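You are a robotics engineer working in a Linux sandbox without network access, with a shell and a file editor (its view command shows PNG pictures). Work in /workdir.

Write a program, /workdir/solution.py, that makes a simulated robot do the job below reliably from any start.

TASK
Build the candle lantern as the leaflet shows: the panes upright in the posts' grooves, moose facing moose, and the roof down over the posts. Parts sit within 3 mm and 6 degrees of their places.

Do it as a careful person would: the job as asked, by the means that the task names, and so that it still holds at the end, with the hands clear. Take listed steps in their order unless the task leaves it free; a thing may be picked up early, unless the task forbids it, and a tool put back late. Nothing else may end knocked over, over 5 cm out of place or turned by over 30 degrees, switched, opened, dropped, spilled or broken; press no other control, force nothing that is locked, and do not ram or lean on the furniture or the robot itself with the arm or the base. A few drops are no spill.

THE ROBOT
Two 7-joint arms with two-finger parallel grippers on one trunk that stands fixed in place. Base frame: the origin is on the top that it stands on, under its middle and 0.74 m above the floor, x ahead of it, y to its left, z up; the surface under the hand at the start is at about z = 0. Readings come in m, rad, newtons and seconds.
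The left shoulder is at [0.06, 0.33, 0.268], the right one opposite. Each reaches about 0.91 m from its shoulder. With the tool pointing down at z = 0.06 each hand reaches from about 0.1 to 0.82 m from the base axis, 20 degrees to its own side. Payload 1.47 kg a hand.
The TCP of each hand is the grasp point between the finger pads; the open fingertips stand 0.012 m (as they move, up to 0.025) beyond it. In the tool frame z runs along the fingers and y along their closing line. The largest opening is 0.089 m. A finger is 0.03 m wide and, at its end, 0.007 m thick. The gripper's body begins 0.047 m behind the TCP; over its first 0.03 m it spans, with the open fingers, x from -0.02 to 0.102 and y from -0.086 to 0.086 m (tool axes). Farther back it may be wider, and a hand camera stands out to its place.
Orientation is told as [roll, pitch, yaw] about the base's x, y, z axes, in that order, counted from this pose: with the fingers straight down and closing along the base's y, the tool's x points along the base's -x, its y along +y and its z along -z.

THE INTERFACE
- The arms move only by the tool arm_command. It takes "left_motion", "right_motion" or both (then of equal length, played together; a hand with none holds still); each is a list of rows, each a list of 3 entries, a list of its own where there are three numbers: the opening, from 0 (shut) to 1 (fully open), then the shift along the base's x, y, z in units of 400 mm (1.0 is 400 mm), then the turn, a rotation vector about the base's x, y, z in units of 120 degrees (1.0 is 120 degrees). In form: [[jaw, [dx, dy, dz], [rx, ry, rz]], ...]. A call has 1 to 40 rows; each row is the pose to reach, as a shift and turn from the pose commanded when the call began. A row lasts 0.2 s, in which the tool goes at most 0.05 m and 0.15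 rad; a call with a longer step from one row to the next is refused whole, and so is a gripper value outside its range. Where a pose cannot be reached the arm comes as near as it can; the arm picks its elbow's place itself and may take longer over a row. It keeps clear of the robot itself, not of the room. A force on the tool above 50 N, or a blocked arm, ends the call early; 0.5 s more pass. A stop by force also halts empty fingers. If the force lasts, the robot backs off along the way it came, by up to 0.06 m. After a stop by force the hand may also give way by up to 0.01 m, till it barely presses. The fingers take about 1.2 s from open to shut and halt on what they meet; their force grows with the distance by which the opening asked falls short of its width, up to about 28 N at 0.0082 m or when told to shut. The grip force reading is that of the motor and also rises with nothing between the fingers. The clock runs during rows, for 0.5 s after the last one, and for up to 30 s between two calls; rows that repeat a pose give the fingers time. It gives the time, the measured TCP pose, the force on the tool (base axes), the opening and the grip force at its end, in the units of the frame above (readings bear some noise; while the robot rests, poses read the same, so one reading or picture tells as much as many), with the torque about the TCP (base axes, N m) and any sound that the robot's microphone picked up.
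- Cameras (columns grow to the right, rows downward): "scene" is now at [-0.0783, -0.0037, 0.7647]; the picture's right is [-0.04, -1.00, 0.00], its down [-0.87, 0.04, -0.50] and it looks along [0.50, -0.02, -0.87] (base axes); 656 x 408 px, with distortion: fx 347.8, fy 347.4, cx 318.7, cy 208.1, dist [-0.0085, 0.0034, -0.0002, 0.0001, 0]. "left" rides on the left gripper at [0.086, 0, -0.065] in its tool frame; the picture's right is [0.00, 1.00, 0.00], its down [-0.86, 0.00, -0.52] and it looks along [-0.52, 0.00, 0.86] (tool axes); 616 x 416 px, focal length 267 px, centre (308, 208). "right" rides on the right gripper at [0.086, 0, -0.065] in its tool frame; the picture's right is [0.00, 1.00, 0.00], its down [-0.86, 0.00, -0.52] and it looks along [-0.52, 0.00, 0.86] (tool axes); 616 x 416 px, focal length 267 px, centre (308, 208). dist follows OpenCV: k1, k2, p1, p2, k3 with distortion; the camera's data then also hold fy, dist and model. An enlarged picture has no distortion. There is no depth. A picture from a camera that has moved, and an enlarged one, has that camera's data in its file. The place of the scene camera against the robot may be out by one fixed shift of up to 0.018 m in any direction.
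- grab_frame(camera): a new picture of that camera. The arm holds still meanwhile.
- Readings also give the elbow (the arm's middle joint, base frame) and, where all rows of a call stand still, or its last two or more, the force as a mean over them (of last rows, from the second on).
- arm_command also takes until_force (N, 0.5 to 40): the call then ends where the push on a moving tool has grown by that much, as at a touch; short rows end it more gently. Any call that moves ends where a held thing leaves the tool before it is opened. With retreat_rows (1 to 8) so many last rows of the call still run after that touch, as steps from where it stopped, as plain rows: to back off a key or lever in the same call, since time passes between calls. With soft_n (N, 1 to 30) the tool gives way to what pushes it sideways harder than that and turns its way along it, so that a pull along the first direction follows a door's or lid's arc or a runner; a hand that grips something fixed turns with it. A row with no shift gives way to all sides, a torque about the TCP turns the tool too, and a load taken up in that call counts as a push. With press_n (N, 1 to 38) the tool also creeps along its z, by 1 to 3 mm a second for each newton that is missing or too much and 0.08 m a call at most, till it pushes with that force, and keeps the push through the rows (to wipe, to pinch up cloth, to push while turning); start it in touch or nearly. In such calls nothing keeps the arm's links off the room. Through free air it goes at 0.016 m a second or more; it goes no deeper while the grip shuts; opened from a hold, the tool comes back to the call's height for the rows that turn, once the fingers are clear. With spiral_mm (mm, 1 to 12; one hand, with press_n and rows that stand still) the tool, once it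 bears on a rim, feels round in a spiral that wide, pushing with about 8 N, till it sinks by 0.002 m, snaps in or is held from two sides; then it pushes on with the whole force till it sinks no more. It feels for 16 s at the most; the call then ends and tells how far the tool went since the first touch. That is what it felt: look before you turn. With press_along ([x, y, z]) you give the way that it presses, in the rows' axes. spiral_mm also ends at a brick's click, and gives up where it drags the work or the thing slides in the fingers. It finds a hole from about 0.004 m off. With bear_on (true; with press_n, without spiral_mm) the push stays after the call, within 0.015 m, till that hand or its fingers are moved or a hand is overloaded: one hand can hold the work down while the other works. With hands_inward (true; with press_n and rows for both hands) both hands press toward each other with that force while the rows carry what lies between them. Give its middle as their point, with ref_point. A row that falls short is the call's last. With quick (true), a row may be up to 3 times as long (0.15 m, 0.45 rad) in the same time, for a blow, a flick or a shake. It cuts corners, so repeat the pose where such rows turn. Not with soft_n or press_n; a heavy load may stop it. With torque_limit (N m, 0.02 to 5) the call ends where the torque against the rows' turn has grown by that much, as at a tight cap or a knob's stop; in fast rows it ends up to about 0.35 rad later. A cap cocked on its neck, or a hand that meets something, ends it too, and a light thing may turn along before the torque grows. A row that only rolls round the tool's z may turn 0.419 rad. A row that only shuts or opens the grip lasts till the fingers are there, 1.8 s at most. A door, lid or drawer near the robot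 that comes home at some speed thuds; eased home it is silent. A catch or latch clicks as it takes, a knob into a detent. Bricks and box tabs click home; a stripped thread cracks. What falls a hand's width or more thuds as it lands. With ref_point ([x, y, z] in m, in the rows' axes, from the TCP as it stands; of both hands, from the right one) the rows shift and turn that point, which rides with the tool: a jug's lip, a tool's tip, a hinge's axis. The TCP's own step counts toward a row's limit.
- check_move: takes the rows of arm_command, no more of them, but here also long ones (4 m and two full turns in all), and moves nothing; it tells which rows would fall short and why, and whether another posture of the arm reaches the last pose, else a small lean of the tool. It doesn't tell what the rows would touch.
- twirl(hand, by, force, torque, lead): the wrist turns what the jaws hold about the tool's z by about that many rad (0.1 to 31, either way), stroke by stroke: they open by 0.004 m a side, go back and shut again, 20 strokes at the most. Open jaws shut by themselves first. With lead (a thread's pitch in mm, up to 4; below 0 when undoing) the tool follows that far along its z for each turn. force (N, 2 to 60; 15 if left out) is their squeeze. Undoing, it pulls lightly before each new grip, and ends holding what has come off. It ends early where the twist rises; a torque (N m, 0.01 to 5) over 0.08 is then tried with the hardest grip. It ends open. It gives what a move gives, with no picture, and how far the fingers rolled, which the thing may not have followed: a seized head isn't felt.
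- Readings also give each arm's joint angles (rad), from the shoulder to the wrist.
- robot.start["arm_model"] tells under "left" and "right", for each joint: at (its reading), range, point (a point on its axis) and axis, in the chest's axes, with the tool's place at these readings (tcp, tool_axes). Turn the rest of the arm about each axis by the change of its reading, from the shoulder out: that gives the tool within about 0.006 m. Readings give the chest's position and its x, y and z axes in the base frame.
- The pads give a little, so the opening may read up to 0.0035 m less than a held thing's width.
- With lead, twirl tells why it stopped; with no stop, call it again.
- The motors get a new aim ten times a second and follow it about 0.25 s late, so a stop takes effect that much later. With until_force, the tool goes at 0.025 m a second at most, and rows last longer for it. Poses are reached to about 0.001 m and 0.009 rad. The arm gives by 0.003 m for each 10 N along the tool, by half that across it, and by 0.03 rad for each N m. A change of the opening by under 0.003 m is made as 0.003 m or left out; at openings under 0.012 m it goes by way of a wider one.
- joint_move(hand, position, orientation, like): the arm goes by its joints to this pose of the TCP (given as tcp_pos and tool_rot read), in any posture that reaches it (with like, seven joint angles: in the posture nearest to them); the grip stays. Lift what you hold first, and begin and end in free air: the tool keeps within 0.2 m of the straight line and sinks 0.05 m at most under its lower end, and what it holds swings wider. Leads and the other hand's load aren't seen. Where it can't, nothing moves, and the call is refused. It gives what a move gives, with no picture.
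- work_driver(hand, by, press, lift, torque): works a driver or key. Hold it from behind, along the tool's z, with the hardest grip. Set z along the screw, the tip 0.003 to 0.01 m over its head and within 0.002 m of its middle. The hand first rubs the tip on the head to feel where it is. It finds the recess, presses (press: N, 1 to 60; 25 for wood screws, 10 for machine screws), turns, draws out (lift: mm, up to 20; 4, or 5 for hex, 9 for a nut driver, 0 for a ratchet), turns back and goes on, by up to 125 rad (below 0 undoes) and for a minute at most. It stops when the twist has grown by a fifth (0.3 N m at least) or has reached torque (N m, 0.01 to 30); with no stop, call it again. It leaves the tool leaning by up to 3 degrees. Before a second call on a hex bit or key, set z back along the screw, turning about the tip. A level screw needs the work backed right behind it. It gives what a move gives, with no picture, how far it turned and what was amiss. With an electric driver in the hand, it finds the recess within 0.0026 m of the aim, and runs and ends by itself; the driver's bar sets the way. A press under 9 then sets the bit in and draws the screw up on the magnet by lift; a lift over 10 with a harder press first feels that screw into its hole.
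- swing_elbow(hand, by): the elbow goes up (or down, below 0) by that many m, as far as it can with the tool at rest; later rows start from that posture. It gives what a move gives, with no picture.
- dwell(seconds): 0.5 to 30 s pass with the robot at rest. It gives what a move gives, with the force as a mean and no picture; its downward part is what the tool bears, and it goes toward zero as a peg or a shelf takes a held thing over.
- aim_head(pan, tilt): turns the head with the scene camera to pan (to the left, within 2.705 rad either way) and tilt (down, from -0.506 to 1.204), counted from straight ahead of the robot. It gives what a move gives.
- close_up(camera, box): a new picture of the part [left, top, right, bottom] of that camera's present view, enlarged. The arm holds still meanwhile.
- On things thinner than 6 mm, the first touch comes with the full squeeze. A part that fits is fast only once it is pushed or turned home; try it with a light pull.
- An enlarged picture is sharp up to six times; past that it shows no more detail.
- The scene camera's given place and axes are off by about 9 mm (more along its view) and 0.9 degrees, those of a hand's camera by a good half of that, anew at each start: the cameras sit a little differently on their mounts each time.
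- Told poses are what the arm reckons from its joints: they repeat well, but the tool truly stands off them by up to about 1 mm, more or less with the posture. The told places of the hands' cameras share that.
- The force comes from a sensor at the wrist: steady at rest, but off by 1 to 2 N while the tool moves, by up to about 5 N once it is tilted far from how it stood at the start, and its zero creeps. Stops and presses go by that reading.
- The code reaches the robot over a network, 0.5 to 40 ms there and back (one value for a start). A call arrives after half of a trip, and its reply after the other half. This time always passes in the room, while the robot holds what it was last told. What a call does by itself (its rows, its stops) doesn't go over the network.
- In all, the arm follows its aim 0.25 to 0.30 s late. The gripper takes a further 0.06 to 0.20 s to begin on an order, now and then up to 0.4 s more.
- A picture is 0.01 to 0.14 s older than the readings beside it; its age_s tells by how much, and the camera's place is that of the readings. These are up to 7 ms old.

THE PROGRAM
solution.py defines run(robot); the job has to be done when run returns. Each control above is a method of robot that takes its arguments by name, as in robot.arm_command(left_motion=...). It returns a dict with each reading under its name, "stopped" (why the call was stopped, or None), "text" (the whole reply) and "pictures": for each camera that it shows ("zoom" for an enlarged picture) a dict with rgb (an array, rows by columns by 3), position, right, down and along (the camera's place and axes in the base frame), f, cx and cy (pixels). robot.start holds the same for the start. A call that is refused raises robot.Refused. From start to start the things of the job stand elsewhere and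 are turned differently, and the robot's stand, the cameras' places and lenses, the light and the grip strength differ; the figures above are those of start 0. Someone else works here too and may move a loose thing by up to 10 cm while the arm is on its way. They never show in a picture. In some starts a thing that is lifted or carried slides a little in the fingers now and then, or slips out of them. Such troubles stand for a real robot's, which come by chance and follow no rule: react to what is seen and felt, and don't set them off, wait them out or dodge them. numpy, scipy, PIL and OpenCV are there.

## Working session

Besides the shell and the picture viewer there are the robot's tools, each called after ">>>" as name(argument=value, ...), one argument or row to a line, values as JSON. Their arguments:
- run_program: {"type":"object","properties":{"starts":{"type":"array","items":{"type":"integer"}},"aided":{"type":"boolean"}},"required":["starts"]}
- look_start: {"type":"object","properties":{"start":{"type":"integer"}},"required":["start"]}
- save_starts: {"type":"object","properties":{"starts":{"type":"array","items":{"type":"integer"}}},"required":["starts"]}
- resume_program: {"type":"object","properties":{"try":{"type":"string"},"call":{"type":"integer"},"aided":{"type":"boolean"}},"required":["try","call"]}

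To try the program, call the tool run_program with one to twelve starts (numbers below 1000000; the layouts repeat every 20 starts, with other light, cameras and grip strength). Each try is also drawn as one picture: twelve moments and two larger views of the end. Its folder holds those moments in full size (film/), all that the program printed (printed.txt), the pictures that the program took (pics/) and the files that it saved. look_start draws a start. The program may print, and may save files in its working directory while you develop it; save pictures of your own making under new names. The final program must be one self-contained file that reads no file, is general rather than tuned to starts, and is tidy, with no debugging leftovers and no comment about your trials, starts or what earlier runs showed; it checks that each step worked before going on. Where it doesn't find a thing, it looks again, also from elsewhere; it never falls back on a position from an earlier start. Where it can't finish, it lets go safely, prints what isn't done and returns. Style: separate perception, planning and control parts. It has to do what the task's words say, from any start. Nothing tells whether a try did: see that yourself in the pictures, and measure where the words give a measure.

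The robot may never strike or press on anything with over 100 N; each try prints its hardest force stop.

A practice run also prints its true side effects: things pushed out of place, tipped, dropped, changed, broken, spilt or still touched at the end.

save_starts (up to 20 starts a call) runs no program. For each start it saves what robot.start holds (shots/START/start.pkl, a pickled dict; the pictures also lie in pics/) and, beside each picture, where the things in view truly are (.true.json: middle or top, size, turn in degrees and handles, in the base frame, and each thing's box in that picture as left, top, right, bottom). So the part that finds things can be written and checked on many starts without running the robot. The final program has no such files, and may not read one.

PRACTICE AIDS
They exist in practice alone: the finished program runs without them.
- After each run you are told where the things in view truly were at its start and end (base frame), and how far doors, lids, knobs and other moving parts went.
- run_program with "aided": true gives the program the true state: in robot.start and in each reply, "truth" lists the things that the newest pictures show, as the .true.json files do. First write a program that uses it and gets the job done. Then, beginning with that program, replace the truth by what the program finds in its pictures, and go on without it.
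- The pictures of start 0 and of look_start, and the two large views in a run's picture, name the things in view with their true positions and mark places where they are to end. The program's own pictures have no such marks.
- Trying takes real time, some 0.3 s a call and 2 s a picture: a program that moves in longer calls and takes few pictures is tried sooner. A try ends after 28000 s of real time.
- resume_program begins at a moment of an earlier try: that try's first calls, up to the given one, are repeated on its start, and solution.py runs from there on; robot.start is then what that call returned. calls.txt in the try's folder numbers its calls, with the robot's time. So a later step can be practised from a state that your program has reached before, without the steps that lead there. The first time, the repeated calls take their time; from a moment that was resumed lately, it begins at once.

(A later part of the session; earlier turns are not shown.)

```bash
cd /workdir && ls && wc -l dev/p*.py && cat dev/p6_job.py
```

```text
build.sh
ctx
dev
dev_bak_021
dev_bak_023
dev_bak_025
ed.py
inj.sh
lg
m1.png
m2.png
m3.png
m4.png
m5.png
mont.py
pics
runs
shots
solution.py
start0
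   136 dev/p1_geom.py
   337 dev/p2_shapes.py
   438 dev/p3_percept.py
   105 dev/p3a_hunt.py
   157 dev/p3b_bench.py
   374 dev/p4_plan.py
   227 dev/p5_control.py
   477 dev/p6_job.py
    83 dev/p9_debug.py
  2334 total


# ======================================================================================
# The job
# ======================================================================================

MOST_ATTEMPTS, MOST_SETBACKS_IN_A_ROW = 40, 7


class Job:
    def __init__(self, robot):
        self.robot, self.bench, self.head = robot, Bench(), Head(robot)
        self.arms = {side: Arm(robot, side, self.bench) for side in SHOULDERS}
        self.busy = "left"
        self.giver = None    # the arm that holds a part up for the other one
        self.failed = []     # (side, hand pose) of picks and puts that did not work

    def use(self, side):
        """The arm of this side, once the other one is out of its way."""
        for other, arm in self.arms.items():
            if other != side and arm is not self.giver:
                arm.park()
        self.busy = side
        return self.arms[side]

    # ---- getting to know the bench ----

    def survey(self):
        for arm in self.arms.values():
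            arm.park()
        for pan, tilt in ((0, 1.1), (0.15, 1.0), (-0.15, 1.2)):
            self.head.aim(pan, tilt)
            view = self.head.look_at_bench()
            lacking = self.bench.discover(view)
            if not lacking:
                return view
        raise Setback("not found: " + ", ".join(lacking))

    def calibrate(self, arm, slack):
        """Learns where the hand's camera sits from pictures of the base, and measures the base."""
        base, views, sightings = self.bench.base, [], []
        for choices in calibration_poses(arm.side, base.pose):
            if not arm.visit(choices):
                continue
            view = arm.look_at(base, margin=0.02 if sightings else slack + 0.02)
            if not sightings and not self.bench.follow(view, base, slack + 0.015, least=0.3):
                continue
            fit = base_in_camera(view, base.pose, 0.014, 0.014, self.bench.blockers(view, base))
            if fit.support > GOOD_FIT:
                views.append(view)
                sightings.append((view.hand, fit.pose))
                arm.mount, base.place, _ = calibrate_mount(sightings, CAMERA_MOUNT)
        if len(views) < 3:
            raise Setback("the base is not where it was seen")
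        sightings = []
        for view in views:
            view.camera = view.camera.at(view.hand @ arm.mount)
            fit = base_in_camera(view, base.pose, 0.002, 0.003, self.bench.blockers(view, base))
            sightings.append((view.hand, fit.pose))
        arm.mount, base.place, errors = calibrate_mount(sightings, CAMERA_MOUNT)
        if errors.max() > 2 * MM:
            raise Setback("the pictures of the base disagree")

    def prepare(self):
        overview = self.survey()
        base = self.bench.base
        close = self.head.look(apply(base.pose, square(BASE_HALF + 0.02, 0.01)))
        seen = base_in_camera(close, base.pose, 0.008, 0.04, self.bench.blockers(close, base))
        self.calibrate(self.use("right"), 0.04)
        if seen.support > GOOD_FIT:
            camera = base.pose @ inverse(seen.pose)
            self.head.correction = inverse(self.head.lens.pose) @ camera
            measured = base.place
            if self.bench.discover(View(overview.rgb, overview.camera.at(camera))):
                raise Setback("the bench looks different")
            self.bench.base.place = measured
        self.calibrate(self.use("left"), 0.01)

    def overview(self):
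        for arm in self.arms.values():
            arm.park()
        return self.head.look_at_bench()

    def take_stock(self):
        """Looks the bench over for things that were moved."""
        view, bench = self.overview(), self.bench
        for thing in [bench.base] + [rack for rack in bench.racks if bench.standing_in(rack)] + bench.standing_in(None):
            before = thing.place
            if bench.follow(view, thing) and bench.shift_of(thing, before) < 0.012:
                thing.place = before

    def inspect(self, arm, thing, yaw, measure):
        """Looks at a thing from close by, if need be from a second side, till `measure` accepts the
        picture.  Returns whether it did."""
        choices = vantages(arm.side, thing, yaw)
        subjects = [thing] if thing.fallen or not thing.holder else [thing, thing.holder]
        for _ in range(2):
            if not arm.visit(choices):
                break
            if measure(arm.look_at(*subjects, margin=0.02)):
                return True
            choices = [hand for hand in choices if abs(wrap(yaw_of(hand) - yaw_of(arm.aim))) > 0.9]
        return False

    def look_over(self, thing, measure):
        """Inspects a thing with the arm that is better placed for it."""
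        side = min(SHOULDERS, key=lambda side: abs(np.linalg.norm(thing.pose[:2, 3] - SHOULDERS[side]) - 0.33))
        self.arms[side].opening = FULL_OPENING
        return self.inspect(self.use(side), thing, bearing(side, thing.pose[:3, 3]) + np.pi, measure)

    def search(self, part):
        """Looks for a lost part: standing as before, or fallen at the likeliest places of the bench."""
        bench, views, last = self.bench, [self.overview()], part.middle
        part.place, part.holder, part.lost, part.fallen = part.home.place, part.home.holder, False, False
        if ((part.holder or bench.follow(views[0], part, reach=1.0))
                and self.look_over(part, lambda view: bench.measure_part(view, part))):
            return
        bench.lose(part)
        seen, others = [], [last[:2]] + sorted(SEARCH_PLACES, key=lambda place: np.linalg.norm(place - last[:2]))
        while part.shape.skin and len(seen) < 8:
            score, T = bench.hunt(views, part)
            places = [apply(T, part.shape.middle)[:2]] + others
            unseen = [place for place in places if all(np.linalg.norm(place - old) > 0.07 for old in seen)]
            if score > GOOD_MATCH and unseen[0] is not places[0]:
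                part.place, part.lost, part.fallen = T, False, True
                return
            seen.append(unseen[0])
            self.look_over(Thing(PATCH, upright(*unseen[0])), views.append)

    # ---- taking a part ----

    def choose(self, plans):
        """The easiest plan that the robot confirms it can reach, with room to spare if there is one."""
        plans = [plan for plan in plans if np.isfinite(plan.cost)]
        plans.sort(key=lambda plan: plan.cost + 0.5 * (plan.side != self.busy)
                   + 4 * sum(plan.repeats(*failure) for failure in self.failed))
        for margin in (0.012, 0.003):
            out_of_reach, tried = set(), 0
            for plan in plans:
                hands = plan.hands[:1] if self.giver else plan.hands
                ends = {(plan.side, *hand.round(2).flat): hand for hand in hands}
                if out_of_reach & ends.keys():
                    continue
                arm = self.use(plan.side)
                if arm.can_work_at(hands, margin):
                    return plan
                out_of_reach |= {key for key, hand in ends.items() if not arm.can_work_at([hand], margin)}
                tried += 1
                if tried > 30:
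                    break
        return None

    def plan_taking(self, parts):
        """A plan for one of these parts.  Fallen ones come first, as they may lie in the way.  One that
        offers no grip waits for the others and is then pushed into the open; if even that cannot be
        done, what hems it in is built in before its turn."""
        bench, sides = self.bench, [side for side, arm in self.arms.items() if arm is not self.giver]
        fallen = [part for part in parts if part.fallen]
        lying = [] if self.giver else fallen
        beside = [other for part in lying for other in bench.things() if other in bench.loose_parts()
                  and other.shape is not ROOF and np.linalg.norm((other.middle - part.middle)[:2]) < 0.12]

        def plans(planner, some):
            return [plan for part in some for side in sides for plan in planner(bench, part, side)]

        plan = (self.choose(plans(top_plans, fallen) + plans(side_plans, lying))
                or self.choose(plans(top_plans, [part for part in parts if not part.fallen]))
                or self.choose(plans(pushing_plans, lying)))
        for other in sorted(beside, key=lambda other: np.linalg.norm(other.middle - lying[0].middle)):
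            plan = plan or self.choose(plans(top_plans, [other]))
        if not plan:
            for part in lying:
                bench.lose(part)
            raise Setback(f"no way to reach the {parts[0].shape.name}")
        return plan

    def pick_by_top(self, arm, plan):
        part, hand = plan.part, plan.hands[0]
        arrived = arm.go(hand, step=0.005, guard=6)
        spread = (0, 0.003, 0, 0, 0, 0.03) if part.shape in PANES else on_bench(0.003, 0.03)
        if part.fallen:
            spread = np.maximum(spread, (0.002, 0.003, 0.003, 0.04, 0.04, 0.04))
        else:
            part.home = Thing(part.shape, part.place, part.holder)
        if not (arrived and self.bench.measure(arm.look_at(part), part, spread, part.pose @ pose(part.shape.middle))):
            raise Setback(f"the {part.shape.name} is not between the fingers")
        arm.grasp(part, plan.grip)
        part.fallen = False

    @staticmethod
    def pick_by_side(arm, plan):
        """The fingertips feel for what the part lies on, and leave room to grow longer as they shut."""
        grip, hand = plan.grip, plan.hands[0]
        growth = finger_reach(grip.width) - finger_reach(grip.opening)
        if not (arm.go(backed_off(hand, 0.006), step=0.005, guard=4)
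                and arm.go(backed_off(hand, -growth - 0.004 * (grip.depth > 0)), step=0.001, guard=3)):
            arm.go(backed_off(arm.aim, growth))
        if arm.aim[2, 3] - hand[2, 3] > 0.7 * abs(grip.depth) + 0.005:
            raise Setback(f"the fingers do not get round the {plan.part.shape.name}")
        arm.grasp(plan.part, grip)

    def push_clear(self, arm, plan):
        start, end = plan.hands
        arm.go(start, step=0.004, guard=3)
        if arm.aim[2, 3] - start[2, 3] > 0.003:
            raise Setback(f"the fingers do not get behind the {plan.part.shape.name}")
        arm.go(at_height(end, arm.aim[2, 3]), step=0.005, guard=4)
        arm.go(shifted(arm.aim, 0.1 * (start - end)[:3, 3] + 0.02 * UP), step=0.01)
        self.bench.lose(plan.part)

    def take(self, parts):
        """Measures one of these parts and takes it, or pushes it clear.  Returns the arm."""
        plan = self.plan_taking(parts)
        arm, part, name = self.use(plan.side), plan.part, plan.part.shape.name
        arm.opening = HANDLING[part.shape].opening
        if not self.inspect(arm, part, yaw_of(plan.hands[0]), lambda view: self.bench.measure_part(view, part)):
            self.bench.lose(part)
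            raise Setback(f"the {name} is not where it was seen")
        if part.shape.name != name:
            raise Setback("that pane shows the other picture")
        plan = self.plan_taking([part])
        if plan.part is not part:
            return self.take([plan.part])
        arm = self.use(plan.side)
        arm.opening = plan.grip.opening if plan.grip else 0.0
        try:
            arm.travel(backed_off(plan.hands[0], 0.055))
            {Handling: self.pick_by_top, SideGrip: self.pick_by_side}.get(type(plan.grip), self.push_clear)(arm, plan)
        except Setback:
            self.failed.append((arm.side, plan.hands[0]))
            self.bench.lose(part)
            raise
        return arm

    def hand_over(self, giver):
        """One hand holds a fallen part upright by its side, and the other takes it by its top."""
        part, bench, grip = giver.load, self.bench, giver.grip
        giver.offer(offers(bench, giver.side, inverse(part.place)))
        self.giver, bench.other_hand = giver, Thing(hand_shape(grip.width), np.eye(4), giver.hand)
        part.holder = bench.other_hand
        try:
            taker = self.take([part])
        except (Setback, self.robot.Refused):
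            part.put(part.pose, giver.hand)
            part.lost = False
            raise
        else:
            giver.load = None
            giver.set_opening(grip.opening)
            giver.go(giver.aim @ pose(0.055 * UP), step=0.01)
        finally:
            self.use(giver.side)
            self.giver = bench.other_hand = None
        return self.use(taker.side)

    def fetch(self, parts):
        """Gets one of these parts into a hand in a way that suits a seat.  Returns the arm, or None if
        a fallen part had to be brought to a better place first."""
        for part in parts:
            if part.lost:
                self.search(part)
        if all(part.lost for part in parts):
            raise Setback(f"the {parts[0].shape.name} is not to be found")
        arm = self.take([part for part in parts if not part.lost])
        part = arm.load
        if not part:
            return None
        arm.go(shifted(arm.aim, (0, 0, 0.025)), step=0.006)
        if not part.fallen:
            return arm
        arm.go(at_height(arm.aim, HOVER + 0.03), step=0.015)
        self.bench.measure_part(arm.look_at(part, margin=0.02), part)
        giver = min(SHOULDERS, key=lambda side: partner_cost(self.bench, part, side) + 3 * (side != arm.side))
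        if giver == arm.side and leaves_room(part.shape, inverse(part.place)):
            return self.hand_over(arm)
        return self.lay_down(arm, giver)

    def lay_down(self, arm, giver):
        """Lays a part that is held by its side on a free spot, where the giver can take it well."""
        part = arm.load
        plan = self.choose(laying_plans(self.bench, part, arm.side, giver))
        if not plan:
            raise Setback(f"no place to lay the {part.shape.name} down")
        hand, = plan.hands
        arm.travel(shifted(hand, (0, 0, 0.045)))
        arm.go(shifted(hand, (0, 0, -0.008)), step=0.003, guard=3)
        self.let_go(arm, hand @ part.place, None)

    def stow(self, arm):
        """Puts the held part back where it stood, or else down on a free spot of the bench."""
        part = arm.load
        if part.fallen:
            return self.lay_down(arm, arm.side)
        home, hold = straightened(part.home.pose), inverse(part.place)
        places = [(like, part.home.holder) for like in like_poses(part.shape, home)]
        places.sort(key=lambda place: strain(arm.side, place[0] @ hold))
        spots = [upright(*spot, 0, yaw_of(part.pose)) for spot in free_spots(self.bench, part, home[:2, 3])[::5]]
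        for T, holder in places[:2] + [(spot, None) for spot in spots]:
            if np.isfinite(strain(arm.side, T @ hold)) and arm.visit([shifted(T @ hold, (0, 0, 0.045))]):
                arm.go(shifted(T @ hold, (0, 0, -0.004)), step=0.003, guard=5)
                if part.pose[2, 3] - T[2, 3] < 0.013:
                    return self.let_go(arm, T, holder)
        raise Setback(f"no place to put the {part.shape.name} down")

    # ---- fitting it ----

    def feel_pane(self, arm, seat, posts):
        """Touches a post's top twice with the pane's foot, to learn how far the pane has slid and
        swung.  Returns whether it hung level."""
        pane, touches, yaw = arm.load, [], yaw_of(self.bench.base.pose @ seat)
        tops = [apply(post.pose, (-0.002, -0.002, POST_LENGTH)) for post in posts]
        choices = [(top, [upright(*top, yaw) @ pose((along, 0, 0)) @ inverse(pane.place) for along in (-0.014, 0.014)])
                   for top in tops]
        top, hands = min(choices, key=lambda choice: max(strain(arm.side, hand) for hand in choice[1]))
        for hand in hands:
            arm.go(at_height(hand, arm.aim[2, 3]), step=0.02)
            if arm.go(shifted(hand, (0, 0, -0.012)), step=0.001, guard=3):
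                raise Setback("the pane does not meet the post")
            touches.append(apply(inverse(arm.hand.pose), top))
            arm.go(shifted(arm.aim, (0, 0, 0.018)), step=0.01)
        pane.place, level = felt_pane(pane.place, touches)
        return level

    def measure_load(self, arm):
        part = arm.load
        view = arm.look_at(Thing(PANE_END, part.place, arm.hand) if part.shape in PANES else part, margin=0.022)
        fit = held_part(view, part.shape, part.pose)
        if fit.support < GOOD_FIT:
            raise Setback(f"the {part.shape.name} is not as it was in the fingers")
        part.put(fit.pose, arm.hand)

    def measure_seat(self, arm, posts):
        """Measures the lantern, and returns the middle between the tops of these posts."""
        base = self.bench.base
        view = arm.look_at(base, *posts)
        if not self.bench.measure_lantern(view, 0.006):
            raise Setback("the base is not where it was seen")
        tops = []
        for post in posts:
            fit = EdgeFit(view, POST, post.pose, (0, 0, 0, 0.02, 0.02, 0.03), self.bench.blockers(view, post),
                          post.pose @ pose((0, 0, TENON))).best()
            tops.append(apply(fit.pose if fit.support > GOOD_FIT else post.pose, (0, 0, POST_LENGTH)))
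        return np.mean(tops, axis=0) if posts else None

    def insert(self, arm, seat):
        """Brings the held part down into its seat.  Returns whether it got there."""
        part, base = arm.load, self.bench.base
        is_pane = part.shape in PANES
        posts = self.bench.posts_beside(seat) if is_pane else []
        mouth = {CANDLE: CUP_TOP, POST: BASE_TOP}.get(part.shape, POST_TOP)

        def holding(T):
            return T @ inverse(part.place)

        hover = holding(at_height(base.pose @ seat, mouth + SLIDE_ROOM))
        aside = [shifted(hover, step * unit(hover[:3, 0] * (1, 1, 0))) for step in (0.035, 0.02)]
        if not arm.visit(aside * (part.shape is ROOF) + [hover]):
            raise Setback(f"no way to bring the {part.shape.name}")
        between_tops = self.measure_seat(arm, posts)
        if is_pane:
            if not any(self.feel_pane(arm, seat, posts) for _ in range(3)):
                raise Setback("the pane keeps moving in the fingers")
            arm.go(holding(at_height(base.pose @ seat, mouth + 0.03)), step=0.02)
        self.measure_load(arm)
        goal = base.pose @ seat
        entry = at_height(goal, mouth)
        if is_pane:
            entry[:2, 3] = between_tops[:2]
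            way = pane_entry(entry)
        else:
            way = [shifted(entry, (0, 0, 0.004)), shifted(entry, (0, 0, -0.005))]
        if part.shape is ROOF:
            arm.go(holding(shifted(entry, (0, 0, 0.018))), step=0.02)
        unloaded = arm.force
        if arm.settle(holding(way[0])) and all(arm.go(holding(T), 0.0015, 0.015, guard=4 if is_pane else 6)
                                               and not (is_pane and arm.force - unloaded > 1.8) for T in way[1:]):
            above = shifted(holding(goal), (0, 0, 0.004))
            poses = straight(arm.aim, above, 0.005) if above[2, 3] < arm.aim[2, 3] else [arm.aim]
            arm.follow(poses + straight(poses[-1], shifted(above, (0, 0, -0.007)), 0.001), guard=6)
        if part.pose[2, 3] - goal[2, 3] < (0.010 if is_pane else 0.003):
            return True
        arm.go(at_height(arm.aim, hover[2, 3]), step=0.008)
        return False

    def let_go(self, arm, T, holder):
        part, arm.load = arm.load, None
        part.put(T, holder)
        arm.set_opening(arm.grip.opening)
        arm.go(shifted(arm.aim, (0, 0, 0.04)), step=0.012)

    def is_seated(self, view, part):
        seat = part.place
        self.bench.measure_lantern(view, 0.006)
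        seen = self.bench.measure(view, part, (0.002, 0.002, 0, 0.02, 0.02, 0.04 if part.shape.period else 0))
        part.place = seat
        return seen

    def fit(self, arm):
        """Sets the held part into a seat, and checks that it sits there."""
        part, base = arm.load, self.bench.base
        plan = self.choose(top_plans(self.bench, part, arm.side))
        if not plan:
            raise Setback(f"no way to bring the {part.shape.name}")
        seat = plan.seat
        for _ in range(3):
            try:
                if self.insert(arm, seat):
                    break
            except FallsShort:
                arm.free_elbow()
        else:
            self.failed.append((arm.side, plan.hands[0]))
            raise Setback(f"the {part.shape.name} does not go in")
        self.let_go(arm, base.pose @ seat, base)
        if not self.inspect(arm, part, yaw_of(arm.aim), lambda view: self.is_seated(view, part)):
            self.bench.lose(part)
            raise Setback(f"the {part.shape.name} is not in its seat")

    # ---- the whole ----

    def next_parts(self):
        """The loose parts of the leaflet's first step that has any."""
        steps = ([part for part in self.bench.loose_parts() if part.shape in shapes] for shapes in LEAFLET_STEPS)
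        return next(filter(None, steps), [])

    def holder(self):
        return next((arm for arm in self.arms.values() if arm.load), None)

    def work(self):
        """Does the leaflet's steps.  After a setback it takes stock; a part that will not go in twice
        is put down and taken anew."""
        ready, setbacks = False, 0
        for _ in range(MOST_ATTEMPTS):
            try:
                if not ready:
                    self.prepare()
                    ready = True
                elif setbacks:
                    self.take_stock()
                    if self.holder() and (setbacks % 2 == 0 or self.holder().load.fallen):
                        self.stow(self.holder())
                if not self.next_parts():
                    return True
                arm = self.holder() or self.fetch(self.next_parts())
                if arm:
                    self.fit(arm)
                    setbacks = 0
            except (Setback, self.robot.Refused) as setback:
                print("Setback:", setback)
                setbacks += 1
                if setbacks > MOST_SETBACKS_IN_A_ROW:
                    break
        return False

    def wind_up(self):
        """Puts down what a hand still holds and takes the arms away."""
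        for arm in self.arms.values():
            try:
                if arm.load:
                    self.stow(arm)
                arm.park()
            except (Setback, self.robot.Refused) as setback:
                print("Setback:", setback)

    def missing(self):
        """The names of the parts that are not in the lantern."""
        names = [shape.name for shape in (CANDLE, *[POST] * 4, *[MOOSE] * 2, *[PINE] * 2, ROOF)]
        for part in self.bench.standing_in(self.bench.base) if self.bench.base else []:
            names.remove(part.shape.name)
        return names


def run(robot):
    job = Job(robot)
    done = job.work()
    job.wind_up()
    print("The lantern is built." if done else "Not done: " + ", ".join(job.missing()))
```

```bash
cd /workdir && cat dev/p5_control.py
```

```text
# ======================================================================================
# Control: the arms and the cameras
# ======================================================================================

SHIFT_UNIT, TURN_UNIT, MOST_ROWS = 0.4, np.radians(120), 40


class Setback(Exception):
    """A step did not work; the job takes stock and tries again."""


class FallsShort(Setback):
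    """An arm did not get as far as it was told."""


class Arm:
    """One arm with its gripper and its camera."""

    def __init__(self, robot, side, bench):
        self.robot, self.side, self.bench = robot, side, bench
        self.hand = Thing(HAND, np.eye(4))
        self.load = self.grip = None
        self.rest = None    # the joint angles when parked
        self.note(robot.start)
        self.aim, self.opening = self.hand.pose, min(self.width, FULL_OPENING)
        self.lens = Camera.of_picture(robot.start["pictures"][side])
        self.mount = CAMERA_MOUNT

    def note(self, reply):
        turn = Rotation.from_euler("xyz", reply[f"{self.side}_tool_rot"]).as_rotvec()
        self.hand.place = pose(reply[f"{self.side}_tcp_pos"], turn)
        self.width = reply[f"{self.side}_grip_width"]
        self.force = reply[f"{self.side}_force"][2]
        self.joints = reply[f"{self.side}_joint angles"]

    @property
    def roll(self):
        """The wrist's angle, which the elbow may carry a little beyond the usual range."""
        by_joint = np.pi + (self.joints[6] if self.side == "left" else -self.joints[6])
        return by_joint + wrap(wrist_angle(self.side, self.aim) - by_joint)

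    def rows(self, poses):
        rows, last = [], np.zeros(3)
        for T in poses:
            turn = turn_between(self.aim, T)
            turn = min((turn + k * 2 * np.pi * unit(turn) for k in (-1, 0, 1)),
                       key=lambda other: np.linalg.norm(other - last))
            shift = T[:3, 3] - self.aim[:3, 3]
            rows.append([self.opening / FULL_OPENING, (shift / SHIFT_UNIT).tolist(), (turn / TURN_UNIT).tolist()])
            last = turn
        return rows

    def can_follow(self, poses):
        try:
            return "fall short" not in self.robot.check_move(**{f"{self.side}_motion": self.rows(poses)})["text"]
        except self.robot.Refused:
            return False

    def follow(self, poses, guard=None):
        """Goes through the poses.  Returns False if a touch of `guard` newtons ended that early."""
        options = {"until_force": guard} if guard else {}
        for first in range(0, len(poses), MOST_ROWS):
            piece = poses[first:first + MOST_ROWS]
            reply = self.robot.arm_command(**{f"{self.side}_motion": self.rows(piece)}, **options)
            self.note(reply)
            astray = (reply["stopped"] or distance(piece[-1], self.hand.pose) > 2 * MM
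                      or np.linalg.norm(turn_between(piece[-1], self.hand.pose)) > 0.012)
            self.aim = blend(piece[-1], self.hand.pose, 1.0 if astray else 0.2)
            self.check_load()
            if reply["stopped"]:
                if guard:
                    return False
                raise Setback(f"the {self.side} arm was stopped: {reply['stopped']}")
            if astray and "out of reach" in reply["text"]:
                raise FallsShort(f"the {self.side} arm falls short")
        return True

    def free_elbow(self):
        """Backs off and swings the elbow over the top, which takes a folded arm away from the trunk."""
        self.go(shifted(self.aim, (0, 0, 0.04)), step=0.008)
        for by in (0.2, -0.14):
            self.note(self.robot.swing_elbow(hand=self.side, by=by))

    def check_load(self):
        if self.load and self.width < self.grip.width - min(0.008, self.grip.width / 2):
            lost, self.load = self.load, None
            self.bench.lose(lost)
            raise Setback(f"the {lost.shape.name} slipped out of the fingers")

    def go(self, goal, step=0.035, turn_step=0.12, guard=None):
        return self.follow(straight(self.aim, goal, step, turn_step), guard)

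    def settle(self, goal, within=0.7 * MM):
        """Goes to the goal and takes out what the arm's friction leaves of the way.  Returns False
        if it touched something."""
        if not self.go(goal, step=0.005, guard=4):
            return False
        for _ in range(2):
            miss = (goal - self.hand.pose)[:3, 3] * (1, 1, 0)
            if np.linalg.norm(miss) > within:
                self.follow([shifted(self.aim, miss)] * 2)
        return True

    def can_work_at(self, hands, margin):
        """Whether the arm gets to these poses, one after the other, with this much to spare."""
        way, roll = [self.aim], self.roll
        for hand in hands:
            above = at_height(hand, max(0.28, hand[2, 3] + 0.06))
            way += crossing(self.side, way[-1], roll, above, 0.15, 0.7)
            way += [shifted(hand, shift) for shift in square(margin, 0)] + [above]
            roll = wrist_angle(self.side, above)
        return self.can_follow(way[1:])

    def way_to(self, goal):
        """A way up, across above everything and down to the goal; None if the arm has none."""
        load = [apply(self.load.place, self.load.shape.skeleton[::3])] if self.load else []
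        things = self.bench.things(but=[self.load, self.bench.mast, self.bench.wall])
        across, opening = crossing(self.side, self.aim, self.roll, goal), round(self.width, 3)
        if (clearance(goal, opening if self.load else self.opening, things) < 0
                or any(clearance(hand, opening, [self.bench.wall], load) < 0 for hand in across)):
            return None
        hangs = max((self.aim[2, 3] - apply(self.aim, points)[:, 2].min() for points in load), default=0)
        least = safe_height(across, max(HOVER, POST_TOP + SLIDE_ROOM + hangs), opening, things, load)
        for height in (least, least + 0.08):
            way = [self.aim]
            if self.aim[2, 3] < height - 2 * MM:
                way += straight(self.aim, at_height(self.aim, height), 0.035)
                way += way[-1:]
            way += crossing(self.side, way[-1], self.roll, at_height(goal, max(height, goal[2, 3])))
            if distance(way[-1], goal) > 0.1 * MM:
                way += way[-1:] + straight(way[-1], goal, 0.025)
            if self.can_follow(way[:0:-(len(way) // MOST_ROWS + 1)][::-1]):
                return way[1:]
        return None

    def visit(self, choices):
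        """Goes to the first of these poses that the arm can reach.  Returns whether there was one."""
        for goal in choices[:12]:
            way = self.way_to(goal)
            if way:
                return self.follow(way)
        return False

    def travel(self, goal):
        if not self.visit([goal]):
            raise Setback(f"the {self.side} arm finds no way")

    def swing_to(self, goal, **posture):
        """Goes by the joints, through free air.  Returns whether the arm has such a pose."""
        angles = Rotation.from_matrix(goal[:3, :3]).as_euler("xyz")
        try:
            self.note(self.robot.joint_move(hand=self.side, position=goal[:3, 3].tolist(),
                                            orientation=angles.tolist(), **posture))
        except self.robot.Refused:
            return False
        self.aim = self.hand.pose
        self.check_load()
        return distance(self.aim, goal) < 0.01

    def park(self):
        if lean_of(self.aim) > 1.0:
            self.go(at_height(self.aim, OFFER_HEIGHT + 0.06))
            if not self.swing_to(PARKED[self.side], like=self.rest):
                raise Setback(f"the {self.side} arm finds no way back")
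        elif distance(self.aim, PARKED[self.side]) > 0.02:
            self.travel(PARKED[self.side])
        self.rest = self.rest or self.joints

    def offer(self, choices):
        """Holds the load up in the first of these poses that the arm has."""
        self.park()
        for goal in choices[:20]:
            if self.swing_to(shifted(goal, 0.06 * UP)):
                return self.go(goal, step=0.015)
        raise Setback(f"the {self.side} arm cannot hold the {self.load.shape.name} up")

    def set_opening(self, opening):
        self.opening = opening
        self.follow([self.aim] * 2)

    def grasp(self, part, grip):
        """Shuts the fingers on a part, which must prove as wide as this way of gripping it says.  Round
        a wide one they close only as far as full force needs, lest they miss it and grow into the bench."""
        self.set_opening(grip.width - 0.012 if grip.width > 0.05 else 0.0)
        if not -min(0.004, grip.width / 2) < self.width - grip.width < 0.004 + grip.width / 20:
            self.set_opening(grip.opening)
            raise Setback(f"the fingers missed the {part.shape.name}")
        self.load, self.grip = part, grip
        part.place, part.holder = in_fingers(part.shape, inverse(self.hand.pose) @ part.pose), self.hand

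    def look(self, points):
        """An enlarged picture of these points."""
        box = self.lens.at(self.hand.pose @ self.mount).box_round(points)
        picture = self.robot.close_up(camera=self.side, box=box)["pictures"]["zoom"]
        camera = Camera.of_picture(picture)
        hand = camera.pose @ inverse(CAMERA_MOUNT)
        hand[:3, 3] = self.hand.pose[:3, 3]
        self.hand.place = hand
        return View(picture["rgb"], camera.at(hand @ self.mount), hand, round(self.width, 3))

    def look_at(self, *things, margin=0.012):
        points = np.vstack([thing.points()[::2] for thing in things])
        return self.look(np.vstack([points + shift for shift in square(margin, 0)]))


class Head:
    """The scene camera, which stays aimed at the bench."""

    def __init__(self, robot):
        self.robot = robot
        self.correction = np.eye(4)
        self.lens = None

    def aim(self, pan, tilt):
        self.robot.aim_head(pan=pan, tilt=tilt)
        self.lens = Camera.of_picture(self.robot.grab_frame(camera="scene")["pictures"]["scene"])

    def look(self, points):
        box = self.lens.at(self.lens.pose @ self.correction).box_round(points)
        picture = self.robot.close_up(camera="scene", box=box)["pictures"]["zoom"]
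        camera = Camera.of_picture(picture)
        return View(picture["rgb"], camera.at(camera.pose @ self.correction))

    def look_at_bench(self):
        return self.look([(x, y, z) for x, z in ((-0.03, 0), (0.62, 0.14)) for y in (-0.46, 0.46)])
```

```bash
cd /workdir && cat dev/p4_plan.py
```

```text
# ======================================================================================
# Planning: which hand takes which part how, and which way it goes
# ======================================================================================

SHOULDERS = {"left": np.array([0.06, 0.33]), "right": np.array([0.06, -0.33])}
OTHER = {"left": "right", "right": "left"}
PARKED = {"left": upright(0.24, 0.54, 0.40, 2.2), "right": upright(0.24, -0.54, 0.40, -2.2)}
HOVER = 0.195      # with the TCP this high, the fingers pass over everything that stands
SLIDE_ROOM = 0.04  # a part can slide this far down in the fingers before it falls
OFFER_HEIGHT = 0.29   # at which one hand holds a part for the other
SEARCH_PLACES = [np.array(place) for place in itertools.product((0.15, 0.33, 0.51), (-0.36, -0.18, 0, 0.18, 0.36))]
LEANS = (0.0, 0.35, -0.35)    # of the hand about its closing line, for places close to a shoulder


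@dataclass
class Handling:
    """How a kind of part is taken."""
    height: float      # of the TCP above the part's foot
    width: float       # between the pads
    opening: float     # on the way down and after letting go
    turns: tuple       # the yaws that the hand may have against the part


ROUND = np.arange(24) * np.pi / 12
SQUARE = tuple(np.arange(4) * QUARTER)
HANDLING = {
    CANDLE: Handling(0.052, 0.036, 0.058, ROUND),
    POST: Handling(0.112, 0.020, 0.040, SQUARE),
    MOOSE: Handling(0.100, 0.003, 0.024, SQUARE[::2]),
    ROOF: Handling(0.066, 0.037, 0.060, SQUARE),
}


@dataclass
class SideGrip:
    """A way to take a part that has fallen."""
    height: float      # of the fingers above its foot that leaves just room for the other hand
    span: tuple        # the least and the greatest height that will do
    width: float
    opening: float
    depth: float       # how far the shut fingertips go beyond the part's axis
    sides: tuple = (1, 1)         # whether the hand may come along the part's x and along its y
    turns: tuple = SQUARE[::2]    # of the hand, from closing across the part's length
    rolls: tuple = (0,)           # of the hand round the part's length


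SIDE_GRIPS = {
    CANDLE: [SideGrip(0.015, (0.01, 0.05), 0.036, 0.058, 0.018),
             SideGrip(0.015, (0.01, 0.05), 0.036, 0.054, 0.008, rolls=(0.3, -0.3)),
             SideGrip(0.030, (0.03, 0.03), 0.060, FULL_OPENING, -0.003, turns=SQUARE[1::2])],
    POST: [SideGrip(0.060, (0.025, 0.121), 0.020, 0.040, 0.010)],
    MOOSE: [SideGrip(0.050, (0.01, 0.101), 0.081, FULL_OPENING, 0.0015, (0, 1)),
            SideGrip(0.050, (0.03, 0.05), 0.003, 0.024, -0.016, (1, 0))],
}
for table in (HANDLING, SIDE_GRIPS):
    table[PLAIN_POST], table[PINE] = table[POST], table[MOOSE]


def bearing(side, point):
    dx, dy = point[:2] - SHOULDERS[side]
    return np.arctan2(dy, dx)


def wrist_angle(side, hand):
    """The wrist's roll for a hand that points down; its stops are at 0 and at a full turn."""
    return (yaw_of(hand) - bearing(side, hand[:3, 3])) % (2 * np.pi)


def strain(side, hand):
    """How awkward a pose is for an arm: below 1 it is easy, at infinity out of reach."""
    tcp_wrist_camera = apply(hand, [(0, 0, 0), (0, 0, 0.2), (-0.09, 0, 0.07)])[:, :2]
    own = (np.linalg.norm(tcp_wrist_camera[:2] - SHOULDERS[side], axis=1) + (0.06, 0)).min()
    other = (np.linalg.norm(tcp_wrist_camera - SHOULDERS[side] * (1, -1), axis=1) + (0.06, 0, -0.04)).min()
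    roll = abs(wrist_angle(side, hand) - np.pi)
    if not 0.125 < own < 0.78 or other < 0.125 or roll > np.pi - 0.3 or lean_of(hand) > 0.85:
        return np.inf
    return (0.05 * roll + 2 * ramp(roll, np.pi - 0.8, np.pi - 0.3) + 4 * ramp(own, 0.23, 0.14)
            + 2 * ramp(own, 0.5, 0.78) + 5 * ramp(other, 0.24, 0.13) + 4 * lean_of(hand))


def clearance(hand, opening, things, load=()):
    """The least room between the things and the hand with the points of its load."""
    corners = apply(hand, np.vstack(hand_bodies(opening) + list(load)))
    room = 0.1
    for thing in things:
        if distance(hand, thing.pose) > thing.shape.radius + 0.3:
            continue
        points = apply(inverse(hand) @ thing.pose, thing.shape.skeleton)
        room = min([room] + [solid.gap(points).min() for solid in hand_solids(opening)]
                   + [solid.gap(corners).min() for solid in thing.solids()])
    return room


def cost_of(side, hand, opening, things):
    cost = strain(side, hand)
    if np.isfinite(cost):
        room = min(clearance(hand, opening, things), apply(hand, np.vstack(hand_bodies(opening)))[:, 2].min())
        cost += np.inf if room < 0.003 else 6 * ramp(room, 0.025, 0.003) ** 2
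    return cost


def straight(start, goal, step, turn_step=0.12):
    """Poses at even steps along the straight way, without the start."""
    turn = np.linalg.norm(turn_between(start, goal))
    count = max(1, int(np.ceil(distance(start, goal) / step)), int(np.ceil(turn / turn_step)))
    return [blend(start, goal, (k + 1) / count) for k in range(count)]


def crossing(side, start, roll, goal, step=0.035, turn_step=0.125):
    """Poses on the way to the goal that go round the shoulders and the mast, and roll the wrist
    from its present angle within its range."""
    leans = [upright(0, 0, 0, -yaw_of(T)) @ T for T in (start, goal)]
    fine = []
    for share in np.linspace(0, 1, 61):
        point = start[:3, 3] + share * (goal[:3, 3] - start[:3, 3])
        for centre, keep in ((SHOULDERS["left"], 0.24), (SHOULDERS["right"], 0.24), (np.zeros(2), 0.22)):
            ends = [min(keep, np.linalg.norm(T[:2, 3] - centre)) for T in (start, goal)]
            keep = np.interp(share, (0, 0.3, 0.7, 1), (ends[0], keep, keep, ends[1]))
            keep = min(keep, max(ends) + distance(start, goal) / 4)
            away = point[:2] - centre
            point[:2] = centre + unit(away) * max(keep, np.linalg.norm(away))
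        yaw = bearing(side, point) + roll + share * (wrist_angle(side, goal) - roll)
        T = upright(0, 0, 0, yaw) @ blend(*leans, share)
        T[:3, 3] = point
        fine.append(T)
    lengths = np.cumsum([0] + [max(distance(a, b) / step, np.linalg.norm(turn_between(a, b)) / turn_step, 1e-9)
                               for a, b in zip(fine, fine[1:])])
    marks = np.interp(np.linspace(0, lengths[-1], int(lengths[-1]) + 2)[1:], lengths, np.arange(61))
    return [blend(fine[min(int(m), 59)], fine[min(int(m), 59) + 1], m - min(int(m), 59)) for m in marks]


def safe_height(way, least, opening, things, load):
    """The lowest height at which the hand and its load clear the things all along the way."""
    height = least
    for hand in way[::2] + way[-1:]:
        while height < 0.5 and clearance(at_height(hand, height), opening, things, load) < 0.022:
            height += 0.01
    return height


def holds_on(part):
    """The hand's poses on the top of a part, in the part's frame.  A fallen one may leave less room."""
    handling = HANDLING[part.shape]
    heights = (handling.height, handling.height + 0.01)[:1 + part.fallen]
    return [upright(0, 0, height, turn) @ pose(turn=(0, lean, 0))
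            for height, turn, lean in itertools.product(heights, handling.turns, LEANS)]


def backed_off(hand, by):
    """The hand's pose this far back on its way in: as steeply up as its open fingers allow."""
    return shifted(hand, by * unit(UP - hand[:3, 1] * hand[2, 1]))


def in_fingers(shape, T):
    """The pose, in the hand's frame, that a part at T takes as the pads square it up."""
    across = T[1, :3]
    if shape in (CANDLE, ROOF) and abs(across[2]) < 0.7:
        across = across * (1, 1, 0)
    else:
        across = across * (np.abs(across) == np.abs(across).max())
    T = pose(turn=np.cross(T[:3, :3] @ unit(across), (0, 1, 0))) @ T
    T = shifted(T, (0, -apply(T, shape.middle)[1], 0))
    return max(like_poses(shape, T), key=lambda like: like[0, 0]) if shape in PANES else T


def like_poses(shape, T):
    """The poses in which the shape is the same as in this one."""
    turns = np.arange(0, 2 * np.pi - 1e-6, shape.period) if shape.period else ROUND
    return [T @ upright(0, 0, 0, turn) for turn in turns]


@dataclass
class Plan:
    cost: float
    side: str
    part: Thing
    hands: list               # the hand's poses where it meets the part and where it leaves it
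    grip: object = None       # none for a push
    seat: np.ndarray = None   # the part's final pose on the base, if this grip can bring it there

    def repeats(self, side, hand):
        return side == self.side and any(distance(hand, T) < 0.015 and np.linalg.norm(turn_between(hand, T)) < 0.3
                                         for T in self.hands)


def puts_for(bench, side, part, hold, costs):
    """Yields the cost, the part's pose on the base and the hand's pose for each way into a seat.
    `hold` is the hand's pose on the part; `costs` keeps the costs that are known already."""
    for seat in bench.free_seats(part.shape):
        for like in like_poses(part.shape, seat):
            put = bench.base.pose @ like @ hold
            key = tuple(put.round(2).flat)
            if key not in costs:
                costs[key] = cost_of(side, put, HANDLING[part.shape].opening, bench.things(but=[part, bench.other_hand]))
            yield costs[key], like, put


def top_plans(bench, part, side):
    """Yields the ways for this arm to bring the part, held by its top, to a seat."""
    handling, costs = HANDLING[part.shape], {}
    if part.shape not in PANES and lean_of(part.pose) > STANDING and not part.held:
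        return
    for hold in [inverse(part.place)] if part.held else holds_on(part):
        picks = [] if part.held else [(part.pose if part.fallen else straightened(part.pose)) @ hold]
        first = sum(cost_of(side, pick, handling.opening, bench.things(but=[part])) for pick in picks)
        if np.isfinite(first):
            for second, seat, put in puts_for(bench, side, part, hold, costs):
                roll = np.ptp([wrist_angle(side, hand) for hand in picks + [put]])
                yield Plan(first + second + 0.05 * roll, side, part, picks + [put], handling, seat)


def partner_cost(bench, part, side):
    """How hard it would be for the other arm to set the part into a seat."""
    costs = {}
    return min([8] + [cost for hold in holds_on(part) for cost, _, _ in puts_for(bench, OTHER[side], part, hold, costs)])


def leaves_room(shape, hold):
    """Whether this hold on a part's side lets the other hand at its top: low, square, camera down."""
    return hold[2, 0] > 0.96 and hold[2, 3] < SIDE_GRIPS[shape][0].height + 0.005


def side_holds(grip, T):
    """Yields the hand's poses, in the part's frame, on a part that has fallen to T.  Where the part
    seems to lie flat, the fingers close level."""
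    up = T[2, :2] * np.maximum(grip.sides, np.abs(T[2, :2]) < 0.1)
    across = upright(0, 0, 0, np.arctan2(-up[1], -up[0])) @ pose(turn=(0, -QUARTER, 0))
    heights = [height for height in grip.height + 0.01 * outward(7) if grip.span[0] <= height <= grip.span[1]]
    for height, roll, turn, lean in itertools.product(heights, grip.rolls, grip.turns, 0.18 * outward(4)):
        tips = upright(0, 0, height, roll) @ across @ upright(0, 0, -grip.depth, turn) @ pose(turn=(0, lean, 0))
        yield tips @ pose((finger_reach(grip.width) + TIP_HALF * abs(np.tan(lean))) * UP)


def side_plans(bench, part, side):
    """Yields the ways for this arm to take a fallen part by its side, and no other part with it."""
    extra = 5 + partner_cost(bench, part, side)
    others = [other for other in bench.things(but=[part]) if other in bench.parts]
    for grip in SIDE_GRIPS[part.shape]:
        for hold in side_holds(grip, part.pose):
            hand = part.pose @ hold
            cost = np.mean([cost_of(side, backed_off(hand, by), grip.opening, bench.things()) for by in (0.008, 0.03, 0.06)])
            if np.isfinite(cost) and clearance(backed_off(hand, -0.007), max(grip.width - 0.008, 0), others) > 0.002:
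                cost += 3 * (not leaves_room(part.shape, hold)) + 10 * abs(hold[2, 3] - grip.height)
                yield Plan(cost + extra, side, part, [hand], grip)


def clear_pushes(bench, part):
    """Yields the pushes that bring a fallen part more into the open without meeting anything: how
    crowded it still lies then, the point that is pushed, and its shift.  Pushed off its middle, a
    part also swings."""
    points, others = part.points(), bench.things(but=[part])
    around = KDTree(np.vstack([other.points() for other in others])[:, :2])
    solids = [solid for other in others for solid in other.solids()]

    def crowding(shifts):
        return ramp(around.query((points + shifts)[:, :2])[0], 0.08, 0).mean()

    def depth(shifts):
        return -min(0, *[solid.gap(points + shifts + 0.004 * UP).min() for solid in solids])

    lines = ((0, 0.12), (0, 0.06), (0, 0.03), (0.02, 0.05), (-0.02, 0.05), (0.045, 0.04), (-0.045, 0.04))
    for heading, (aside, length) in itertools.product(np.arctan2(*part.pose[1::-1, 2]) + ROUND[::2], lines):
        along, across, _ = apply(inverse(upright(*part.middle, heading)), points).T
        way, in_line = upright(0, 0, 0, heading)[:3, 0], np.abs(across - aside) < 0.009
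        rear = in_line & (along < along[in_line].min(initial=0.01) + 0.004)
        shifts = length * np.outer((aside * across + 0.035 ** 2) / (aside ** 2 + 0.035 ** 2), way)
        end = (part.middle + length * way)[:2]
        if (rear.any() and (BENCH_LOW < end).all() and (end < BENCH_HIGH).all() and crowding(shifts) < crowding(0) - 0.04
                and all(depth(share * shifts) < depth(0) + 2 * MM for share in np.arange(0.002, length, 0.002) / length)):
            yield crowding(shifts), points[rear].mean(axis=0), length * way


def pushing_plans(bench, part, side):
    """Yields the ways for this arm to make the best of those pushes with shut fingertips."""
    others, fingertips = bench.things(but=[part]), square(TIP_HALF, -finger_reach(0), 0.008)
    for crowding, point, shift in sorted(clear_pushes(bench, part), key=lambda push: push[0])[:16]:
        way = unit(shift)
        heights = {max(floor + 0.0005, point[2] - 0.012) for floor in (0, RACK_TOP) if floor < point[2] + 0.005}
        for height, turn, lean, roll in itertools.product(heights, SQUARE, 0.45 * outward(1), 0.35 * outward(1)):
            hand = upright(0, 0, 0, np.arctan2(way[1], way[0]) + turn) @ pose(turn=(roll, lean, 0))
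            corners = apply(hand, fingertips)
            start = shifted(hand, np.r_[(point - 0.024 * way - corners.mean(axis=0))[:2], height - corners[:, 2].min()])
            end = shifted(start, shift + 0.012 * way)
            cost = cost_of(side, shifted(start, 0.006 * UP), 0, bench.things()) + strain(side, end)
            if np.isfinite(cost) and all(clearance(shifted(T, 0.006 * UP), 0, others) > 0.003
                                         for T in straight(start, end, 0.015)):
                yield Plan(cost + 12 * crowding, side, part, [start, end])


def offers(bench, side, hold):
    """Poses in which a level hand holds its part upright for the other one, the best first."""
    choices, mirror = [], np.sign(SHOULDERS[side][1])
    for x, y, slant in itertools.product((0.3, 0.35, 0.4), np.arange(0.05, 0.36, 0.05), (0.5, 0.9, -0.4)):
        spot = np.array([x, -mirror * y])
        yaw = bearing(side, spot) + mirror * slant - np.arctan2(-hold[1, 2], -hold[0, 2])
        far = np.linalg.norm(spot - SHOULDERS[side] * (1, -1))
        cost = 10 * abs(far - 0.33) + 2 * ramp(np.linalg.norm(spot - bench.base.pose[:2, 3]), 0.2, 0.05) + y
        choices.append((cost + abs(slant - 0.6), at_height(upright(*spot, 0, yaw) @ hold, OFFER_HEIGHT)))
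    return [hand for _, hand in sorted(choices, key=lambda choice: choice[0])]


def laying_plans(bench, part, side, giver):
    """Yields the ways for this arm to lay down a part that it holds by its side, each costed also
    by how well the giver can take it from there."""
    axis, things, best = part.place[:3, 2], bench.things(but=[part]), SIDE_GRIPS[part.shape][0]
    lean = np.sign(axis[0]) * np.arcsin(axis[2])
    for spot, turn in itertools.product(free_spots(bench, part, np.array([0.35, 0]))[::3], SQUARE):
        hand = upright(0, 0, 0, turn) @ pose(turn=(0, lean, 0))
        points = apply(hand @ part.place, part.shape.skeleton)
        hand = shifted(hand, np.r_[spot - points.mean(axis=0)[:2], -points[:, 2].min()])
        anew = hand @ part.place @ next(side_holds(best, hand @ part.place))
        first, second = (cost_of(arm, backed_off(T, 0.02), best.opening, things) for arm, T in ((side, hand), (giver, anew)))
        yield Plan(first + min(second, 8), side, part, [hand])


def free_spots(bench, part, near):
    """Places on the bench with room all round, the nearest first."""
    taken = np.vstack([thing.points() for thing in bench.things(but=[part])])[:, :2]
    spots = np.array(list(itertools.product(np.arange(0.14, 0.52, 0.02), np.arange(-0.32, 0.33, 0.02))))
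    room = np.linalg.norm(spots[:, None] - taken, axis=2).min(axis=1)
    costs = np.linalg.norm(spots - near[:2], axis=1) + 10 * np.maximum(0.14 - room, 0)
    return [spots[k] for k in np.argsort(costs) if room[k] > 0.095]


def easiest(side, choices):
    """The hand poses of these (extra cost, pose) pairs that seem in reach, the easiest first."""
    costs = [extra + strain(side, hand) + 5 * ramp(np.linalg.norm(apply(hand, (-0.04, 0, 0))[:2]), 0.22, 0.12)
             for extra, hand in choices]
    return [choices[k][1] for k in np.argsort(costs) if np.isfinite(costs[k])]


def vantages(side, thing, yaw):
    """Hand poses from which to measure a thing, the handiest first.  A pane is seen from outside."""
    lowest = max(HOVER, thing.points()[:, 2].max() + 0.06)
    choices = []
    for turn, back, up in itertools.product(np.arange(-6, 6) * np.pi / 6, (0.03, 0.08), (0, 0.06)):
        hand = upright(*thing.pose[:2, 3], lowest + up, yaw + turn) @ pose((-back, 0, 0))
        extra = 0.4 * abs(turn) + 2 * back + up
        if thing.shape in PANES and thing.holder:
            outside = thing.pose[:3, 1] * np.sign(thing.pose[:3, 1] @ (thing.pose - thing.holder.pose)[:3, 3])
            hand = shifted(hand, 0.06 * outside * (1, 1, 0))
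            aside = (hand @ CAMERA_MOUNT - thing.pose)[:3, 3] @ outside
            extra += 1.5 * ramp(aside, 0.11, 0.04) + 9 * (abs(aside) < 0.04)
        choices.append((extra, hand))
    return easiest(side, choices)


def calibration_poses(side, base):
    """For each of five stances round the base, near and far and off the middle, some hand poses."""
    stances = ((0.36, 0.03, 0.08), (HOVER, 0.0, -0.06), (0.36, 0.03, -0.08), (HOVER, 0.0, 0.06), (HOVER, 0.02, 0))
    for roll, (height, back, aside) in zip(np.linspace(1.0, 2 * np.pi - 1.0, 5), stances):
        choices = []
        for turn, more, flip in itertools.product(np.arange(-3, 4) * 0.25, (0, 0.04, -0.04), (1, 0, -1)):
            hand = upright(*base[:2, 3], height, bearing(side, base[:3, 3]) + roll + turn)
            choices.append((abs(turn) + 8 * abs(more) + 0.3 * (1 - flip),
                            hand @ pose((-back - more, flip * aside, 0))))
        yield easiest(side, choices)


def pane_entry(mouth):
    """The poses that lead a pane into two grooves, one corner first.

    The grooves are barely wider apart than the pane, but a post gives way a little at its top.  So
    the tilted pane's low corner enters with room to spare, leans on its groove, and thereby makes
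    room for the other one.  `mouth` is the pane's pose with its foot level with the posts' tops.
    """
    def tilted(inset, height, tilt):
        corner = pose((inset + GROOVE_FLOOR - POST_SPACING, 0, height), (0, -tilt, 0))
        return mouth @ corner @ pose((PANE_HALF, 0, 0))

    return [tilted(0.003, 0.003, 0.11), tilted(0.003, -0.005, 0.11), tilted(-0.0006, -0.005, 0.11),
            tilted(-0.0010, -0.005, 0.0), tilted(0.0005, -0.012, 0.0)]
```

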